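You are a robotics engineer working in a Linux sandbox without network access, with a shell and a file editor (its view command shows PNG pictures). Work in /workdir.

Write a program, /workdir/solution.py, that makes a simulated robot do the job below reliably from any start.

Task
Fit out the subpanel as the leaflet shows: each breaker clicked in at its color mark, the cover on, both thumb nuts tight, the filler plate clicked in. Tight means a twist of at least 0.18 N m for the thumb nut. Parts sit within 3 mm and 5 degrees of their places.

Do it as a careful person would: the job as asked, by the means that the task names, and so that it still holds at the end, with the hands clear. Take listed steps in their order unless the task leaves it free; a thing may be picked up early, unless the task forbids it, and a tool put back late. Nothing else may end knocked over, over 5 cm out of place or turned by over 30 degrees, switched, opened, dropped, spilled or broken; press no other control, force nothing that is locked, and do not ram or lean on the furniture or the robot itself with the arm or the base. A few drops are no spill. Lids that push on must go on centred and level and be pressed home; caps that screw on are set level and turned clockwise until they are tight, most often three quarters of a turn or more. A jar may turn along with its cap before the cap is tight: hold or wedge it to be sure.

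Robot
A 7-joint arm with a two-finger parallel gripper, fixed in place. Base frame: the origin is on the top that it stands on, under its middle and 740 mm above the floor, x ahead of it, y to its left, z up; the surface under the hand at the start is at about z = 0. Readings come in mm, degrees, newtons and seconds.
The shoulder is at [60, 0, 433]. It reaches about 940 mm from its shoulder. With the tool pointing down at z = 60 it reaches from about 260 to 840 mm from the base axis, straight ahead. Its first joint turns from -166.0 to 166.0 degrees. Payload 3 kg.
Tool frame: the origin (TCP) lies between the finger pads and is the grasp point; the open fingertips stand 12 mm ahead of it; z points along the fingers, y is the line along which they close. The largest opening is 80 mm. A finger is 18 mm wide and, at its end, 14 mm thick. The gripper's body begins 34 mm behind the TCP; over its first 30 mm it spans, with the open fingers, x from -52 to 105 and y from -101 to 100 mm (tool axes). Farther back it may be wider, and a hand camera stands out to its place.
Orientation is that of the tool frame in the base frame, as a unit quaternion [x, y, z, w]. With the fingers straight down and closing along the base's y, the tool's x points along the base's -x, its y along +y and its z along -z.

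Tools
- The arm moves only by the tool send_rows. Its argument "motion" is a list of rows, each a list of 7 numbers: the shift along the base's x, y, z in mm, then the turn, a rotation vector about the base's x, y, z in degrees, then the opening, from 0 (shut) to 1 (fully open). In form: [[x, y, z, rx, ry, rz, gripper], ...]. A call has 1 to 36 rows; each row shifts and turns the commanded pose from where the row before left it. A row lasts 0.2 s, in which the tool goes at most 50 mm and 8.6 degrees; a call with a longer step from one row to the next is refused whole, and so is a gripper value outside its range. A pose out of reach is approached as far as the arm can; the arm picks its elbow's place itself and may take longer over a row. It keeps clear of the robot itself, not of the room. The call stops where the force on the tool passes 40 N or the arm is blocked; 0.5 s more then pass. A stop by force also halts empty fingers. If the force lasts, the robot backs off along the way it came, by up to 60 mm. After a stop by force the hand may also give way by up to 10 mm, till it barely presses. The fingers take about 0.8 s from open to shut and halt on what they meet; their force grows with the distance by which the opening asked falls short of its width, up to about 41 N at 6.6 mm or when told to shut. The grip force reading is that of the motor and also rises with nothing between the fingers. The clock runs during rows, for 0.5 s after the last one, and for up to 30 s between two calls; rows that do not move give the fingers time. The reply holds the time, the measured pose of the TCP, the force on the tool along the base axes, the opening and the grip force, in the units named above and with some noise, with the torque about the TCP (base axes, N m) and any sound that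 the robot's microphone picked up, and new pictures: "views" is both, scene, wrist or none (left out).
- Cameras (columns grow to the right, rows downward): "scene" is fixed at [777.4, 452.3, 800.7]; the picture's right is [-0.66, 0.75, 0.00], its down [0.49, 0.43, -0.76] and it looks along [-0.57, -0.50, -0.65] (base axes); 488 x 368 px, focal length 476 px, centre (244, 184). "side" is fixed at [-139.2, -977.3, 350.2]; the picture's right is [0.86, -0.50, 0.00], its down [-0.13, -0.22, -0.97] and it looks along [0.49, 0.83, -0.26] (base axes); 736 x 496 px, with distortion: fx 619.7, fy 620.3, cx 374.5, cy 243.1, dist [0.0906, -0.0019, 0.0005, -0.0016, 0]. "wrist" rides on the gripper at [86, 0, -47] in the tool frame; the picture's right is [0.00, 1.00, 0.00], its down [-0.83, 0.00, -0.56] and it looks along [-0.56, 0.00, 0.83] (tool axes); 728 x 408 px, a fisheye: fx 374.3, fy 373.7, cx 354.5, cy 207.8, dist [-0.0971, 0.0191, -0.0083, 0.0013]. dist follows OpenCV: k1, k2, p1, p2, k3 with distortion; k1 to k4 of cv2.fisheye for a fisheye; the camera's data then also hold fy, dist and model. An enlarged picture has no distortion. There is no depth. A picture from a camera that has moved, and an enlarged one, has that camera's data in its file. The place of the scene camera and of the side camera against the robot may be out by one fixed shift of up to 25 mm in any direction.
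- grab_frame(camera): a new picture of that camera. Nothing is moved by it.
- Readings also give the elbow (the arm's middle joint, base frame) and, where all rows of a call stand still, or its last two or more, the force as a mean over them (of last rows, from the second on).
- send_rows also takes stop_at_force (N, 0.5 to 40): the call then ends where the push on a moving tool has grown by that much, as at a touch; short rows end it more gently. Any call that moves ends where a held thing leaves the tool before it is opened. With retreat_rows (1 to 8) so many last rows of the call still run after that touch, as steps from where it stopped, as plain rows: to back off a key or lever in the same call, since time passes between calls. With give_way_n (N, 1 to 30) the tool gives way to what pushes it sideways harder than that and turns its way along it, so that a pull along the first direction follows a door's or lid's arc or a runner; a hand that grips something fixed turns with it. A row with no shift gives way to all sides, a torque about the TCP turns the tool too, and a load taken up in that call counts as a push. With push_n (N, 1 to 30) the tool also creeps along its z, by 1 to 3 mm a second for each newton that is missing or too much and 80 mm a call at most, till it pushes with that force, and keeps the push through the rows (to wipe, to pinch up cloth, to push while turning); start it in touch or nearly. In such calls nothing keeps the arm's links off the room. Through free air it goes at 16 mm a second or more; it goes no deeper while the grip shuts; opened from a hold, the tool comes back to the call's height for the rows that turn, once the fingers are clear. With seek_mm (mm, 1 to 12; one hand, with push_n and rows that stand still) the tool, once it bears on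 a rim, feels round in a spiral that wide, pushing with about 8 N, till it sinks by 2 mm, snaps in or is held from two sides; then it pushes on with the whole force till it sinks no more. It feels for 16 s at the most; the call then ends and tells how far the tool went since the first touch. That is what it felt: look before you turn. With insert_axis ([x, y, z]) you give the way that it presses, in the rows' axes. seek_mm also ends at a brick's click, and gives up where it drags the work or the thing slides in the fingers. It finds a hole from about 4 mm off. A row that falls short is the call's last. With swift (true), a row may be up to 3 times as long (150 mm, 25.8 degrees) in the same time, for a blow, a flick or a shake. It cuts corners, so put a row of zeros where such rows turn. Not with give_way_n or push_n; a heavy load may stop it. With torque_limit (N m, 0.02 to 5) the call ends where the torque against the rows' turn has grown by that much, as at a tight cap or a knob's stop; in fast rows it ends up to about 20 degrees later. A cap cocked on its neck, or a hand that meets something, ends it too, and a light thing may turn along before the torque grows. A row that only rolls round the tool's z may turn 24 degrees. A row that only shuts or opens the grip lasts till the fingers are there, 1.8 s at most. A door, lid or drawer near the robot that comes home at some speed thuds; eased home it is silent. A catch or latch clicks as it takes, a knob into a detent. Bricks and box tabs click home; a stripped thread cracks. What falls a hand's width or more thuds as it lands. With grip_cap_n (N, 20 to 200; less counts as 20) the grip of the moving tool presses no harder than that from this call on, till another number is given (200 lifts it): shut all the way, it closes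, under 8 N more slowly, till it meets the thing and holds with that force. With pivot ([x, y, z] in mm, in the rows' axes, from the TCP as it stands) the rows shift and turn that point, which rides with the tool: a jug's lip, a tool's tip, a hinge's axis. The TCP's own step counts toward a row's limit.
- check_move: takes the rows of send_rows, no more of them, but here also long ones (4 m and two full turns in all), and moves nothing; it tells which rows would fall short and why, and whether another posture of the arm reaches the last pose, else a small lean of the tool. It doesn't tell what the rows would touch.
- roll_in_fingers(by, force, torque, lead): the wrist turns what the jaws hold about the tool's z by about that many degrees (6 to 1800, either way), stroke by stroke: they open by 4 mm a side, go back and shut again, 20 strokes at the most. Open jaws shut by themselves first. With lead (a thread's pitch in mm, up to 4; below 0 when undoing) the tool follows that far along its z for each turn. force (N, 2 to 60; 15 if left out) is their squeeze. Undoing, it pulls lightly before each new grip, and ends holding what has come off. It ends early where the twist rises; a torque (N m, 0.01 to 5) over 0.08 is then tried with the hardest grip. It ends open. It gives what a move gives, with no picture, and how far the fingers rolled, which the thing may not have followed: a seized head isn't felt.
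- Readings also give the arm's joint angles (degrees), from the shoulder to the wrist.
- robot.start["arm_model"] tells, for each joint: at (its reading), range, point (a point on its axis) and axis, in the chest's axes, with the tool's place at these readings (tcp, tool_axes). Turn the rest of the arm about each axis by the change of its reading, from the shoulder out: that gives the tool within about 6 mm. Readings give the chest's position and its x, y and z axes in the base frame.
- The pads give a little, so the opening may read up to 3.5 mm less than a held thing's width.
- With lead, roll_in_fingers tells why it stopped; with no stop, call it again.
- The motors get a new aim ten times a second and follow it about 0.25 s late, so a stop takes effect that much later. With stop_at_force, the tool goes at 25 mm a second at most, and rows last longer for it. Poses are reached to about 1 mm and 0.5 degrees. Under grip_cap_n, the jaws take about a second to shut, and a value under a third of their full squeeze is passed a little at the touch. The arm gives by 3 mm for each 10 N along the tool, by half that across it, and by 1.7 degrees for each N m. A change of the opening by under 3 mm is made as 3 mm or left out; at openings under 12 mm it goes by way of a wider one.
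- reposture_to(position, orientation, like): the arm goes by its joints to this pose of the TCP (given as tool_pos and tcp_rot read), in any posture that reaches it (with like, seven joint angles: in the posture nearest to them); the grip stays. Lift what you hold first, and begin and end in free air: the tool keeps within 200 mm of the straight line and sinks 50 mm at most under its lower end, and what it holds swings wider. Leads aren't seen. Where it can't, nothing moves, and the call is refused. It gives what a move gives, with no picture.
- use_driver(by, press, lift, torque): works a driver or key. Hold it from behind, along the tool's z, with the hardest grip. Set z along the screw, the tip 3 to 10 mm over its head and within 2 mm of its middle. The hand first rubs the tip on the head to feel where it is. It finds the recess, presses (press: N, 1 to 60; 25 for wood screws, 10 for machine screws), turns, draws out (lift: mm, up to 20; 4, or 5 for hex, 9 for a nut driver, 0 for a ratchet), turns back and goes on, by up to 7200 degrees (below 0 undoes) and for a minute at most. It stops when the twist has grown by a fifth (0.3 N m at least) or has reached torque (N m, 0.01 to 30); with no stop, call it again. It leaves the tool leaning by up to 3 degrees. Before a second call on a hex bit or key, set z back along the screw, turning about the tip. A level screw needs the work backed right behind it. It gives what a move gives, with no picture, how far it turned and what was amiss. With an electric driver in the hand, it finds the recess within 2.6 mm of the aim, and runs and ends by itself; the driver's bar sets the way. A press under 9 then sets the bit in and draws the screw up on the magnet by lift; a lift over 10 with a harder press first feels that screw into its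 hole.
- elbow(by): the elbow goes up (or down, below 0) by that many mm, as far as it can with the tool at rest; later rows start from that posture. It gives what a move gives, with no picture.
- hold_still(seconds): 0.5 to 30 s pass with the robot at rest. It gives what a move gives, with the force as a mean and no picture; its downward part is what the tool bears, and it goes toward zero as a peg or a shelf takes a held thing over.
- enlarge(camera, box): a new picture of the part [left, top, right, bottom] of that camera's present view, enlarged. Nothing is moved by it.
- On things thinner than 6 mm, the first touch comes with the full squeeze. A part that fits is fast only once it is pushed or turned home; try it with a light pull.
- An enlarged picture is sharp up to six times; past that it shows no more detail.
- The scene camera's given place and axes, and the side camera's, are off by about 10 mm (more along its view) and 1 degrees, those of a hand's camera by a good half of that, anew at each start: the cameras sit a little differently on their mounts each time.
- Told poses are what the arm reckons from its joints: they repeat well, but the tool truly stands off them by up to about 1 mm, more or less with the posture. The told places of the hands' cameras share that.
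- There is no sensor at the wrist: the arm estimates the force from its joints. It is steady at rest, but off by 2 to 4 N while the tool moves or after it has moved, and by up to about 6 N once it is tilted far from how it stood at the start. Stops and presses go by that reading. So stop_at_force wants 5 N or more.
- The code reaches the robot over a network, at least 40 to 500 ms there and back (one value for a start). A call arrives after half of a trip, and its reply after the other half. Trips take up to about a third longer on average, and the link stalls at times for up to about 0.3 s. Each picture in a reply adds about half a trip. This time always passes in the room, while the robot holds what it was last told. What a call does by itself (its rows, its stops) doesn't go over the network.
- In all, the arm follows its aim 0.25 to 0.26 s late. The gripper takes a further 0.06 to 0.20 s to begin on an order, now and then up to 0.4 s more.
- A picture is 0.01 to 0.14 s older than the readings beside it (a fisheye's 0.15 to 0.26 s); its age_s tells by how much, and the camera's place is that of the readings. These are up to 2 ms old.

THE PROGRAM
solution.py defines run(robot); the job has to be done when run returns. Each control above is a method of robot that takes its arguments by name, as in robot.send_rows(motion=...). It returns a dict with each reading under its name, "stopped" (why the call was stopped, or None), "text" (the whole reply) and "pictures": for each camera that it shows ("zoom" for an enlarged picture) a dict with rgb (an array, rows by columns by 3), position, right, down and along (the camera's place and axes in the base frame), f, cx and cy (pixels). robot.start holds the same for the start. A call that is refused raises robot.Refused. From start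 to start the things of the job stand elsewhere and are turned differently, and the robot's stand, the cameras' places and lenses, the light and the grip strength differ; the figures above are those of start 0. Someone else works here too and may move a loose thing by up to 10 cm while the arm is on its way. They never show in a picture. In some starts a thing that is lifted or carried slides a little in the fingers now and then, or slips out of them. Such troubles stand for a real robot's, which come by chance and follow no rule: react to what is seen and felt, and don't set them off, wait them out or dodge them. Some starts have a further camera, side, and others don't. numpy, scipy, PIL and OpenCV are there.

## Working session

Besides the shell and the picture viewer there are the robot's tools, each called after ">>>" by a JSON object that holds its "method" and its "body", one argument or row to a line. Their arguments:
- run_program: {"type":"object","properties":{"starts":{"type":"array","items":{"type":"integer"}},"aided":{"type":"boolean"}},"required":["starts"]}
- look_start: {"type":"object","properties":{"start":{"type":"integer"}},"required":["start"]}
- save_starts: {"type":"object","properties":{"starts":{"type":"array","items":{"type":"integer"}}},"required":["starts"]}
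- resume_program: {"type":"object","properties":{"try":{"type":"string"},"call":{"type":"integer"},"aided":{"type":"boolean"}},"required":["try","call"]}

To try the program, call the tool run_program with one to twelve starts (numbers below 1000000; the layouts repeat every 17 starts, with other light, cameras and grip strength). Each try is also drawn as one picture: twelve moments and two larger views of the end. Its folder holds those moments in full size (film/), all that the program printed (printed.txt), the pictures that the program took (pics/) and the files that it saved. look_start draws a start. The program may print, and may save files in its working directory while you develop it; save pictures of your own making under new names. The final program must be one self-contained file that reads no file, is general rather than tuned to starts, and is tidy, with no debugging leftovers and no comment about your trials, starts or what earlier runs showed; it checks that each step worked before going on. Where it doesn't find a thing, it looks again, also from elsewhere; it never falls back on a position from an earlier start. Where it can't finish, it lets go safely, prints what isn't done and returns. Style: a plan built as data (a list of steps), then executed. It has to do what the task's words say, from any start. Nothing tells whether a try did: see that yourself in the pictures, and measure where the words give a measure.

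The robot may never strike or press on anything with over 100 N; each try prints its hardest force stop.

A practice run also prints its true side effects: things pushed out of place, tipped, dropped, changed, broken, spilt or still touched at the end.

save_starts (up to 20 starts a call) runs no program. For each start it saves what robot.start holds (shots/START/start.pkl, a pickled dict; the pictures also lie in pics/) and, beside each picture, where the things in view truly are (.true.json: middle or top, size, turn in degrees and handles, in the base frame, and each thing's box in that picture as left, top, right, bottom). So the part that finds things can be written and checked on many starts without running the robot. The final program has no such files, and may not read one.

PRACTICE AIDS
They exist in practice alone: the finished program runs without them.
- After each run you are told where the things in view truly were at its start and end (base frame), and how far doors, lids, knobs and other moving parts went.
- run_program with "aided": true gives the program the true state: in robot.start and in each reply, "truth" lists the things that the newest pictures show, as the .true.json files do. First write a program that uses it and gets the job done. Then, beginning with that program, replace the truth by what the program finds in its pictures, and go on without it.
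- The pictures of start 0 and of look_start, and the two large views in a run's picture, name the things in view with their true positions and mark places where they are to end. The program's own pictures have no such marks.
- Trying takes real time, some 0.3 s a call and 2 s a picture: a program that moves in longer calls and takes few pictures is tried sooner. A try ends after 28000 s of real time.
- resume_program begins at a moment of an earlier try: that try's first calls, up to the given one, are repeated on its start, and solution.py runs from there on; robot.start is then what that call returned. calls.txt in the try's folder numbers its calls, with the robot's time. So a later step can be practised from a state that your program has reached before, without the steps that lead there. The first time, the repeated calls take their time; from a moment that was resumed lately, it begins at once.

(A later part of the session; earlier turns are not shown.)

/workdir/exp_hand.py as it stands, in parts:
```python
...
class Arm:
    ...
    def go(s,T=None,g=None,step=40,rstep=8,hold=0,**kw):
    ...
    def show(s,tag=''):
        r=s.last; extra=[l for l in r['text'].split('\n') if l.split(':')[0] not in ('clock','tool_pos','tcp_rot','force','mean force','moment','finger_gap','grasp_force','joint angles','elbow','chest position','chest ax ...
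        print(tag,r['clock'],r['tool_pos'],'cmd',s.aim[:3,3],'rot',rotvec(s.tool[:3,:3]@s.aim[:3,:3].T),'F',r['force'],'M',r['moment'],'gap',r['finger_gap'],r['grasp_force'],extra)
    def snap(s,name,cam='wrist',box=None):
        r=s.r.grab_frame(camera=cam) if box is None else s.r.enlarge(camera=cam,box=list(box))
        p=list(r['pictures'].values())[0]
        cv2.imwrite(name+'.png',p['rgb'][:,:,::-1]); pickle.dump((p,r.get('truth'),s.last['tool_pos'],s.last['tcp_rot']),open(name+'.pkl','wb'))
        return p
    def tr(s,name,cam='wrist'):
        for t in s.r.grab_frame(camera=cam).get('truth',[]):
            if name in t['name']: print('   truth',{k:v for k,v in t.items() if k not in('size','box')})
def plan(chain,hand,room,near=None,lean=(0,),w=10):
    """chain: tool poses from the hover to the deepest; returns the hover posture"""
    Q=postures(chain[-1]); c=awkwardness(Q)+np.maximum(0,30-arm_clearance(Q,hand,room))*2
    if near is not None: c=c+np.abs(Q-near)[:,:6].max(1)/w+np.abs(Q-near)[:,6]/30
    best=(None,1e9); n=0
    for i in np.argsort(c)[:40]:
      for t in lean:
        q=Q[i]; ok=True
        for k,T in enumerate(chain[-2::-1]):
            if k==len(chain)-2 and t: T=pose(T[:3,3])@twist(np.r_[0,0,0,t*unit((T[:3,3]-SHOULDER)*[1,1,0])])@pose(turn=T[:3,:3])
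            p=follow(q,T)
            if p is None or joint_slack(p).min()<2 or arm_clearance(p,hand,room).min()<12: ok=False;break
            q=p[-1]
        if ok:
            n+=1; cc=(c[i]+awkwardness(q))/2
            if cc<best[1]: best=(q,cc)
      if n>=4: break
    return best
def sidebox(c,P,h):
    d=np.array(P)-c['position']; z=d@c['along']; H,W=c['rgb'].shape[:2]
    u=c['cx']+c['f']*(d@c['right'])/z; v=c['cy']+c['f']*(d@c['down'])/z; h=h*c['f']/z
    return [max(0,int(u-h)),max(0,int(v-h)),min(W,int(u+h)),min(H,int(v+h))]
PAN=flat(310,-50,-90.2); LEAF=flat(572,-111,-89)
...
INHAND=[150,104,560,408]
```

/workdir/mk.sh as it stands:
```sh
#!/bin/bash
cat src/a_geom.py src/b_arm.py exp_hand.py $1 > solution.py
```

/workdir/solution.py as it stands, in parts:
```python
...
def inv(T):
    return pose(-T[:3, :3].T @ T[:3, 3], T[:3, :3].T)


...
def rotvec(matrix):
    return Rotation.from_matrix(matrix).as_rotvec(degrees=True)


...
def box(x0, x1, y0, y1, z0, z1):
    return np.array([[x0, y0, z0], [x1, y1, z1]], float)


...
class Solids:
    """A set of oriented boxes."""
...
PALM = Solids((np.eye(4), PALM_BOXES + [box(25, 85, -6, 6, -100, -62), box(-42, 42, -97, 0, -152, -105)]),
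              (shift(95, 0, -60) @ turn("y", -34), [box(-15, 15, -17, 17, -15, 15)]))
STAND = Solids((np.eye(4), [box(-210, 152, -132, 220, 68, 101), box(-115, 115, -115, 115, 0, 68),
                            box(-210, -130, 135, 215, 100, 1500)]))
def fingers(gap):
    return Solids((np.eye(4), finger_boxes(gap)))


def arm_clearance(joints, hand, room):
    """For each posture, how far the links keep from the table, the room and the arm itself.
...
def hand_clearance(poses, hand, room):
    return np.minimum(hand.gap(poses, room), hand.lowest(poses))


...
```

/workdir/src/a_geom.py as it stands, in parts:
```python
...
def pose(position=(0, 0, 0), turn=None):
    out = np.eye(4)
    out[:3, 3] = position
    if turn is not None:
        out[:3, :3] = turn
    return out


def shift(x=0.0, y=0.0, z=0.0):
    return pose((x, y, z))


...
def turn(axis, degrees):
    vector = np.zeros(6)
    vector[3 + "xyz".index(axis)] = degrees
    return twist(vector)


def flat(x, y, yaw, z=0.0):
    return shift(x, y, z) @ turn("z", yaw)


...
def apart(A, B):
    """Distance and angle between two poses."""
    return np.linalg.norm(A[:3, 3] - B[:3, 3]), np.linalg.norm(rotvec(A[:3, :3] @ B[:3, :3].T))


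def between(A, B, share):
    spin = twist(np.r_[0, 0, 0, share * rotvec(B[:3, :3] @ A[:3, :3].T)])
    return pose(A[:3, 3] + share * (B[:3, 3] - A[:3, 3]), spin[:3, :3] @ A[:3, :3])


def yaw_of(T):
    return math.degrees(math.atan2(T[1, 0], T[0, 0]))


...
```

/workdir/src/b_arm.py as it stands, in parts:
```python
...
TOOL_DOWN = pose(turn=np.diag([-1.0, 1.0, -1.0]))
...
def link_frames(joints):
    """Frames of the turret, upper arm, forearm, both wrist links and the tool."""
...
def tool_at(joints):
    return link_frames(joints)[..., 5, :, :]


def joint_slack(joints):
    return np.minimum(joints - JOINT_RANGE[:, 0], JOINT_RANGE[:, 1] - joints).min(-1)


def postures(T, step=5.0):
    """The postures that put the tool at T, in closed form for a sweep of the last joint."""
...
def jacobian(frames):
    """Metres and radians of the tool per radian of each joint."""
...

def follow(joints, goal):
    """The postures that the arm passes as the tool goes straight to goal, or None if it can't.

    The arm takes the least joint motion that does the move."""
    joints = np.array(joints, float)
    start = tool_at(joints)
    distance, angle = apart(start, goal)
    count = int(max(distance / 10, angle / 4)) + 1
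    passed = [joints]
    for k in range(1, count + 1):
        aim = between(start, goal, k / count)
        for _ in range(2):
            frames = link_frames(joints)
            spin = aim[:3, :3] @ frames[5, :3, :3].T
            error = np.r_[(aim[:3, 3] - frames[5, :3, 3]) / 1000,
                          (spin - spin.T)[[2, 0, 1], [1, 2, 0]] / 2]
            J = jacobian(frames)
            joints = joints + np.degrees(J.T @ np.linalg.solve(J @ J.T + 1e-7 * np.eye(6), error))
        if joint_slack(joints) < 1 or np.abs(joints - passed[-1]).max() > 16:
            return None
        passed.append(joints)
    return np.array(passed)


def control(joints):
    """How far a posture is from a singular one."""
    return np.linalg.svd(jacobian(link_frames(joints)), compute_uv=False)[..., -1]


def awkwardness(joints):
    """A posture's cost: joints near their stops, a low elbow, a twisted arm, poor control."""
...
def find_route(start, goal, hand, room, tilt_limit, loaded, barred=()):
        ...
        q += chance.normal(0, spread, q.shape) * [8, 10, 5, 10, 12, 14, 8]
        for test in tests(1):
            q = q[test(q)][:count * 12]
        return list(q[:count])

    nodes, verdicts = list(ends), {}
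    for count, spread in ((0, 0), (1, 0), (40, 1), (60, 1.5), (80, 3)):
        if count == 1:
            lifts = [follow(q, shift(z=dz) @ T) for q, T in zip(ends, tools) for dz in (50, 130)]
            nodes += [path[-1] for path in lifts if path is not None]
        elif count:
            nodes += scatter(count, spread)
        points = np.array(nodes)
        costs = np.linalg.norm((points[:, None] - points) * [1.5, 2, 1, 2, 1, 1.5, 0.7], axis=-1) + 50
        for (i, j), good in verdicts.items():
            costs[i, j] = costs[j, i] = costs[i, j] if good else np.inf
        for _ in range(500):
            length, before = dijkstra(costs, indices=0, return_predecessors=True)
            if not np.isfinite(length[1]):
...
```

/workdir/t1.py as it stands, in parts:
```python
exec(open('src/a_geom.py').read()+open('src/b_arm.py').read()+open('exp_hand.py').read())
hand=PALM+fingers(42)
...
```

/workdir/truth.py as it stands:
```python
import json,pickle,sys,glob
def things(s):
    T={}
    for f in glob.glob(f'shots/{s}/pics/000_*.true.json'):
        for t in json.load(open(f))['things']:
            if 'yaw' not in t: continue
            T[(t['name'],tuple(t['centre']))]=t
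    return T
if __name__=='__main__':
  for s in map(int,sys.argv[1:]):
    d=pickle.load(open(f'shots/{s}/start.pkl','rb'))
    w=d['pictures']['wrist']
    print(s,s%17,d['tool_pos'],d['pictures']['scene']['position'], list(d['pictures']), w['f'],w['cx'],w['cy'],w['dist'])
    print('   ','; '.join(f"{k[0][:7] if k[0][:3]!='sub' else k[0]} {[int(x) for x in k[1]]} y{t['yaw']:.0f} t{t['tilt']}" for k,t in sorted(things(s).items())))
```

```bash
cd /workdir && python3 - <<'E'
s=open('src/b_arm.py').read()
i=s.index('def follow('); j=s.index('def control(')
s=s[:i]+'''def fill_in(waypoints, length=12.0, angle=4.0):
    """Tool poses in short steps along the straight lines between the waypoints."""
    poses = [waypoints[0]]
    for A, B in zip(waypoints, waypoints[1:]):
        distance, swing = apart(A, B)
        count = int(max(distance / length, swing / angle)) + 1
        poses += [between(A, B, k / count) for k in range(1, count + 1)]
    return np.array(poses)


def follow(starts, poses):
    """For each start from which the arm can take the tool through the poses, the postures passed.

    The arm takes the least joint motion that does each step."""
    joints = np.array(starts, float).reshape(-1, 7)
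    passed, alive = np.zeros((len(joints), len(poses), 7)), np.arange(len(joints))
    for k, aim in enumerate(poses):
        before = joints
        for _ in range(2):
            frames = link_frames(joints)
            spin = aim[:3, :3] @ np.swapaxes(frames[:, 5, :3, :3], 1, 2)
            error = np.c_[(aim[:3, 3] - frames[:, 5, :3, 3]) / 1000,
                          (spin - np.swapaxes(spin, 1, 2))[:, [2, 0, 1], [1, 2, 0]] / 2]
            J = jacobian(frames)
            Jt = np.swapaxes(J, 1, 2)
            step = Jt @ np.linalg.solve(J @ Jt + 1e-7 * np.eye(6), error[..., None])
            joints = joints + np.degrees(step[..., 0])
        good = (joint_slack(joints) > 0) & (np.abs(joints - before).max(1, initial=0) < 16)
        joints, alive = joints[good], alive[good]
        if not len(alive):
            break
        passed[alive, k] = joints
    return passed[alive]


'''+s[j:]
s=s.replace('''            lifts = [follow(q, shift(z=dz) @ T) for q, T in zip(ends, tools) for dz in (50, 130)]
            nodes += [path[-1] for path in lifts if path is not None]
''','''            nodes += [path[-1] for q, T in zip(ends, tools) for dz in (50, 130)
                      for path in follow(q, fill_in([T, shift(z=dz) @ T]))]
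''')
open('src/b_arm.py','w').write(s)
E
cat > t2.py <<'E'
exec(open('src/a_geom.py').read()+open('src/b_arm.py').read()+open('exp_hand.py').read())
q=np.array([-30.7,9.3,48.2,157.3,157.3,-18,-51]); T=tool_at(q)
print(follow(q,fill_in([T,shift(z=-55)@T]))[0,-1],'actual [6.2 16.7 18.1 159.1 135.6 -7.2 -22.1]')
def carry(G,T,height,hand,room):
    out=[]
    for way in (0,1,-1):
        A=pose([*G[:2,3],height],G[:3,:3]); B=pose([*T[:2,3],height],T[:3,:3])
        d=(yaw_of(B)-yaw_of(A)+180)%360-180+360*way
        if abs(d)>300: continue
        mids=[pose(between(A,B,s)[:3,3])@turn('z',d*s)@pose(turn=A[:3,:3]) for s in (1/3,2/3)]
        P=fill_in([G,A,*mids,B,T])[::-1]; t=time.time()
        R=follow(postures(T),P)
        for r in R: out.append((awkwardness(r).max(),joint_slack(r).min(),control(r).min(),r[-1],r[0]))
    return sorted(out,key=lambda o:o[0])
for h in (162,188):
 for src in ((200,-280),(250,-330),(183,-428),(300,-480)):
  for X in (-89,0,63):
    res=[]
    for yaw in range(0,360,45):
        o=carry(flat(*src,yaw,62.5)@TOOL_DOWN,PAN@flat(X,-30,0,102)@TOOL_DOWN,h,None,None)+carry(flat(*src,yaw+180,62.5)@TOOL_DOWN,PAN@flat(X,-30,180,102)@TOOL_DOWN,h,None,None)
        o.sort(key=lambda o:o[0]); res.append(o[0] if o else None)
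    print(h,src,X,[None if r is None else (round(r[0]),round(r[1]),round(r[2]*1000),round(r[3][4]),round(r[4][4])) for r in res])
E
time python3 t2.py
```

```text
[  6.7  16.7  17.8 159.2 135.3  -7.  -21.5] actual [6.2 16.7 18.1 159.1 135.6 -7.2 -22.1]
162 (200, -280) -89 [(40, 3, 23, 73, 153), None, (47, 1, 39, -77, -159), (38, 5, 25, -108, -155), (33, 8, 41, -120, -152), (32, 11, 40, 143, 146), (32, 10, 40, 130, 149), (33, 8, 39, 117, 153)]
162 (200, -280) 0 [(43, 3, 31, 110, 158), (47, 1, 42, 77, 158), None, (38, 4, 23, 154, 133), (32, 7, 42, -114, -150), (28, 9, 51, -128, -146), (28, 10, 51, 132, 147), (30, 8, 52, 118, 151)]
162 (200, -280) 63 [(35, 10, 26, -146, -125), (43, 2, 32, 75, 158), (50, 0, 48, -77, -160), (40, 4, 19, -109, -156), (31, 7, 49, -117, -152), (25, 8, 61, 149, 142), (24, 11, 65, -144, -144), (27, 9, 62, 122, 150)]
162 (250, -330) -89 [(49, 4, 25, -155, -134), None, None, (53, 3, 27, 157, 135), (37, 3, 27, 139, 135), (36, 4, 46, 144, 146), (37, 4, 46, -145, -144), (39, 3, 25, -137, -134)]
162 (250, -330) 0 [(58, 1, 31, -159, -135), None, None, (46, 5, 23, 154, 133), (38, 4, 33, 148, 136), (36, 4, 47, 144, 143), (36, 4, 63, 142, 154), (36, 4, 31, -141, -135)]
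162 (250, -330) 63 [(36, 4, 26, -144, -125), (56, 1, 102, 107, 112), (53, 3, 23, 156, 68), (53, 3, 23, 139, 68), (36, 4, 30, 141, 127), (36, 4, 54, 144, 138), (36, 4, 65, -143, -144), (36, 4, 44, -144, -133)]
162 (183, -428) -89 [None, None, None, None, None, None, None, None]
162 (183, -428) 0 [None, None, None, None, None, None, None, None]
162 (183, -428) 63 [(56, 1, 86, -93, -110), (56, 1, 86, -89, -110), (56, 1, 86, -89, -110), (56, 1, 86, -90, -110), (56, 1, 86, -91, -110), (56, 1, 86, -91, -110), (56, 1, 86, -92, -110), (56, 1, 86, -92, -110)]
162 (300, -480) -89 [None, None, None, None, None, None, None, None]
162 (300, -480) 0 [None, None, None, None, None, None, None, None]
162 (300, -480) 63 [(56, 1, 86, -86, -110), (56, 1, 102, 95, 112), (56, 1, 86, -79, -110), (56, 1, 86, -81, -110), (56, 1, 86, -82, -110), (56, 1, 86, -83, -110), (56, 1, 86, -84, -110), (56, 1, 86, -85, -110)]
188 (200, -280) -89 [(53, 4, 34, -146, -137), None, None, (50, 1, 29, 154, 135), (43, 7, 29, 139, 135), (40, 5, 29, 123, 135), (44, 6, 32, -123, -137), (48, 6, 33, -135, -137)]
188 (200, -280) 0 [(37, 5, 32, -147, -135), None, None, None, (35, 6, 33, 146, 136), (33, 7, 33, 131, 136), (34, 5, 32, -120, -135), (34, 7, 32, -134, -135)]
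188 (200, -280) 63 [(35, 8, 27, -140, -125), (49, 1, 27, -154, -125), (53, 2, 23, 153, 68), (50, 1, 31, 154, 127), (34, 7, 31, 139, 127), (30, 7, 47, 139, 134), (30, 6, 44, -124, -133), (30, 7, 44, -139, -133)]
188 (250, -330) -89 [(54, 2, 34, -150, -137), None, None, (63, 2, 29, 155, 135), (47, 1, 29, 140, 135), (49, 1, 42, 145, 142), (54, 0, 45, 138, 146), (47, 1, 41, -142, -141)]
188 (250, -330) 0 [(53, 2, 32, -149, -135), None, None, None, (51, 2, 33, 147, 136), (47, 1, 40, 140, 140), (48, 0, 51, -138, -146), (47, 1, 39, -142, -139)]
188 (250, -330) 63 [(47, 1, 27, -141, -125), (60, 1, 35, -139, -70), (61, 2, 23, 154, 68), (53, 1, 23, 138, 68), (47, 1, 31, 140, 127), (47, 1, 47, 139, 134), (47, 1, 66, 140, 146), (47, 1, 44, -139, -133)]
188 (183, -428) -89 [None, None, None, None, None, None, None, None]
188 (183, -428) 0 [None, None, None, None, None, None, None, None]
188 (183, -428) 63 [None, None, None, None, None, None, None, None]
188 (300, -480) -89 [None, None, None, None, None, None, None, None]
188 (300, -480) 0 [None, None, None, None, None, None, None, None]
188 (300, -480) 63 [None, None, None, None, None, None, None, None]
real	0m14.229s
user	0m14.117s
sys	0m0.079s
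```

```bash
cd /workdir && python3 - <<'E'
s=open('exp_hand.py').read()
i=s.index('def plan('); j=s.index('def sidebox')
s=s[:i]+'''def yp(T):
    y=T[:3,1]; yaw=math.degrees(math.atan2(y[1],y[0]))-90
    R=turn('z',-yaw)[:3,:3]@T[:3,:3]@TOOL_DOWN[:3,:3].T
    return yaw,math.degrees(math.atan2(R[0,2],R[0,0]))
def transit(A,B,way):
    (ya,pa),(yb,pb)=yp(A),yp(B); d=(yb-ya+180)%360-180+360*way
    if abs(d)>280: return None
    return [pose(between(A,B,s)[:3,3])@turn('z',ya+d*s)@turn('y',pa+(pb-pa)*s)@TOOL_DOWN for s in np.linspace(0,1,7)]
def carry(pairs,h,load,room,near):
    out=[]
    for G,T in pairs:
        for way in (0,1,-1):
            mid=transit(pose([*G[:2,3],h],G[:3,:3]),pose([*T[:2,3],h],T[:3,:3]),way)
            if mid is None: continue
            P=fill_in([G,*mid,T])[::-1]
            for r in follow(postures(T),P):
                if arm_clearance(r[::3],load,room).min()<10: continue
                up=follow(r[-1],fill_in([G,mid[0]]))
                if len(up): out.append((awkwardness(r).max()+abs(r[-1]-near).max()/30+len(P)/15,up[0,-1],G,mid,T,r[0],joint_slack(r).min()))
    return min(out,key=lambda o:o[0]) if out else None
'''+s[j:]
open('exp_hand.py','w').write(s)
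E
cat > e3.py <<'E'
import sys
def cube(x,y,r,h): return (shift(x,y),[box(-r,r,-r,r,0,h)])
FIX=STAND+Solids((PAN,[box(-135,135,-110,110,0,104),box(-160,160,-135,135,0,9)]),(LEAF@shift(0,-96,0)@turn('x',-30),[box(-210,210,0,6,0,304)]))
BR=[box(-12.3,12.3,-38,38,0,49.5),box(-12.3,12.3,-21,21,49.5,75)]
OTH=Solids((flat(137,-273,-75),BR),(flat(183,-428,-80),BR),(flat(411,-265,-87),[box(-25,25,-38,38,0,75)]),cube(375,-375,48,25),cube(493,-396,48,25),cube(127,-514,13,16),cube(377,-587,13,16),cube(233,-579,26,25))
RED=flat(268.43,-306.17,143.59+.82-90,12.3)@turn('y',-90)
FL=turn('z',180)
def move(a,pairs,g,h,tag,room=FIX,box_=INHAND):
    t=time.time(); c,q,G,mid,T,qe,sl=carry(pairs,h,PALM+fingers(g*80),room,a.q); print(tag,'plan',round(c),q,qe,round(sl),round(time.time()-t,1))
    if a is None: return
    a.swing(q,PALM+fingers(80),room)
    a.go(shift(z=30)@G,g=g); a.go(G,step=12,hold=1); a.show('down')
    a.go(g=0); a.show('shut')
    st=a.go(shift(z=15)@G,step=8); a.show('lift')
    st=st or a.go(mid[0],step=30,hold=2); a.show('up'); a.snap(tag+'a',box=box_)
    if st: raise RuntimeError('slipped')
    P=fill_in(mid,40,8); rows=[[*(B[:3,3]-A[:3,3]),*rotvec(B[:3,:3]@A[:3,:3].T),0] for A,B in zip(P,P[1:])]
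    while rows: a.last=a.r.send_rows(motion=np.array(rows[:36]).tolist()); rows=rows[36:]
    a.aim=mid[-1]; a.show('over'); print(a.q)
    return T
def insert(a,B,slotX,tag,dx=0,dy=0,dyaw=0):
    G=B@shift(z=62.5)@TOOL_DOWN; T=PAN@flat(slotX+dx,-30+dy,dyaw,102.4)@TOOL_DOWN
    T=move(a,[(G,T),(G@FL,T@FL)],.75,165,tag)
    a.go(shift(z=18)@T,step=20,hold=2); a.show('hover'); a.snap(tag+'b',box=[0,0,728,408])
    a.go(shift(z=-6)@T,step=3,stop_at_force=30); a.show('in'); a.tr('fift')
    a.go(g=.7); a.show('open'); a.go(shift(z=60)@T,hold=2); a.snap(tag+'e',box=[150,4,560,408]); a.tr('fift')
def standup(a,B,alpha,camdown,room,tag):
    s,c=math.sin(math.radians(alpha)),math.cos(math.radians(alpha))
    z=np.array([-c,0,-s]); x=np.array([-s,0,c])*(1 if camdown else -1)
    grip=pose([12*c+9*s+1.5-12.3,0,49.5+12*s+9*c+.7],np.array([x,np.cross(z,x),z]).T)
    G=B@grip
    pairs=[(G,S) for S in (flat(310,-480,yaw,.5)@grip for yaw in range(0,360,30)) if hand_clearance(S[None],PALM+fingers(56),room)[0]>6]
    print(len(pairs),hand_clearance(G[None],PALM+fingers(56),room))
    S=move(a,pairs,.7,160,tag,room); a.go(hold=2); a.snap(tag+'s',box=INHAND); a.tr('twen')
    a.go(shift(z=8)@S,step=25); a.go(shift(z=-3)@S,step=2,stop_at_force=7); a.show('set'); a.snap(tag+'t','side',sidebox(a.r.start['pictures']['side'],a.aim[:3,3],120))
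    a.go(g=.72); a.go(a.aim@shift(z=-25),step=12); a.go(shift(z=100)@a.aim,hold=1); a.tr('twen'); print('wanted',yaw_of(S@inv(grip)))
def lid(a):
    robot=a.r
    grip=shift(0,27,16.5)@TOOL_DOWN; C=flat(278.44,275.43,-91.14); T=PAN@shift(z=90.3)@grip
    T=move(a,[(C@grip,T),(C@grip@FL,T@FL)],.4,142,'c',box_=[0,0,728,408]); a.tr('cover')
    a.go(shift(z=20)@T,step=15,hold=2); a.show('hover'); a.snap('cb',box=[0,0,728,408]); a.tr('cover')
    for k in range(9):
        st=a.go(shift(z=-3)@a.aim,step=1.5,hold=2); a.show('in')
        if st or a.last['force'][2]>12: break
    a.go(g=.35); a.go(shift(z=40)@a.aim,hold=2); a.snap('ce',box=[0,0,728,408]); a.tr('cover')
def nut(a,P,X,tag,torque,seek):
    T=move(a,[(flat(*P,y,14.5)@TOOL_DOWN,PAN@flat(X,62,y+90,93.3+14.5)@TOOL_DOWN) for y in (0,90,180,270)],.55,145,tag)
    a.go(shift(z=13)@T,step=15,hold=2); a.snap(tag+'b',box=INHAND)
    a.go(shift(z=-2)@T,step=1.5,stop_at_force=8); a.show('touch'); a.tr('nut')
    if seek: a.go(hold=3,push_n=8,seek_mm=3); a.show('seek')
    for k in range(3):
        a.last=a.r.roll_in_fingers(by=720,force=20,torque=torque,lead=1.0); a.aim=a.tool; a.g=a.last['finger_gap']/80; a.show('roll'); print(a.q); a.tr('nut')
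        if 'twist' in a.last['text'] or 'tight' in a.last['text']: break
    a.snap(tag+'d',box=INHAND)
    a.go(shift(z=60)@a.aim,g=.55)
def filler(a):
    grip=shift(0,0,22)@TOOL_DOWN; G=flat(232.75,-578.78,115.26-180)@grip; T=PAN@flat(88.9,-30,0,93.3-7)@grip
    T=move(a,[(G@u,T@v) for u in (np.eye(4),FL) for v in (np.eye(4),FL)],.35,135,'f')
    a.go(shift(z=12)@T,step=15,hold=2); a.snap('fb',box=INHAND)
    for k in range(9):
        st=a.go(shift(z=-2)@a.aim,step=1,hold=2); a.show('in')
        if st or a.last['force'][2]>28: break
    a.go(g=.3); a.go(shift(z=40)@a.aim,hold=2); a.snap('fe',box=[0,0,728,408]); a.tr('fill')
def run(robot):
    sys.stdout=open('log.txt','w',buffering=1)
    a=Arm(robot); x=robot.start['tool_pos'][0]; t0=time.time(); BLUE=flat(137,-273,-75)
    if abs(x-232.7)<.2:
        lid(a); nut(a,(127,-514),-105,'n',.3,False); nut(a,(377,-587),105,'m',.25,True)
    elif abs(x-152.9)<.2:
        lid(a); filler(a); nut(a,(377,-587),105,'m',.4,False)
    else:
        k=int(abs(x)*10)%3; print('variant',k,x)
        insert(a,BLUE,-88.9,'b',*[(1.5,0,0),(0,2,0),(0,-1.5,2)][k])
        standup(a,RED,*[(42,False),(24,True),(35,False)][k],FIX+OTH,'r')
    print('real',time.time()-t0)
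E
./mk.sh e3.py; python3 - <<'E'
exec(open('/workdir/solution.py').read())
grip=shift(0,27,16.5)@TOOL_DOWN; C=flat(278.44,275.43,-91.14); T=PAN@shift(z=90.3)@grip
o=carry([(C@grip,T),(C@grip@FL,T@FL)],142,PALM+fingers(30),FIX,np.zeros(7)); print(o[0],o[1],o[5:])
grip=shift(0,0,22)@TOOL_DOWN; G=flat(232.75,-578.78,115.26-180)@grip; T=PAN@flat(88.9,-30,0,93.3-7)@grip
o=carry([(G@u,T@v) for u in (np.eye(4),FL) for v in (np.eye(4),FL)],135,PALM+fingers(30),FIX,np.zeros(7)); print(o[0],o[1],o[5:])
E
```

```text
34.400772205612874 [ 30.7  30.9  24.  129.  150.7 -25.3 -10.3] (array([-15.4,  26.4,  16. , 147. , 136.7, -10.3, -48. ]), np.float64(7.791612075413866))
44.20235979430437 [-15.8  67.6 -63.4 108.   74.1  59.2 -49.2] (array([  46.4,   33.3,  -51. ,  163.5,  102.4,   25.9, -193. ]), np.float64(6.911783535775044))
```

>>> {"method": "save_starts", "body": {
  "starts": [51,68,85,102]
}}

```text
shots/51: start.pkl, pics/000_scene.true.json, pics/000_wrist.true.json, pics/000_side.true.json
shots/68: start.pkl, pics/000_scene.true.json, pics/000_wrist.true.json, pics/000_side.true.json
shots/85: start.pkl, pics/000_scene.true.json, pics/000_wrist.true.json, pics/000_side.true.json
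shots/102: start.pkl, pics/000_scene.true.json, pics/000_wrist.true.json, pics/000_side.true.json
```

```bash
cd /workdir; for s in 51 68 85 102; do python3 truth.py $s | head -1 | cut -c1-40; done
```

```text
51 0 [457.8, -160.9, 320.8] [-220.3 -742
68 0 [384.1, -295.9, 299.4] [  -8.2 -890
85 0 [142.0, -526.3, 317.8] [1162.    41
102 0 [85.9, -420.3, 364.4] [ -267.5 -11
```

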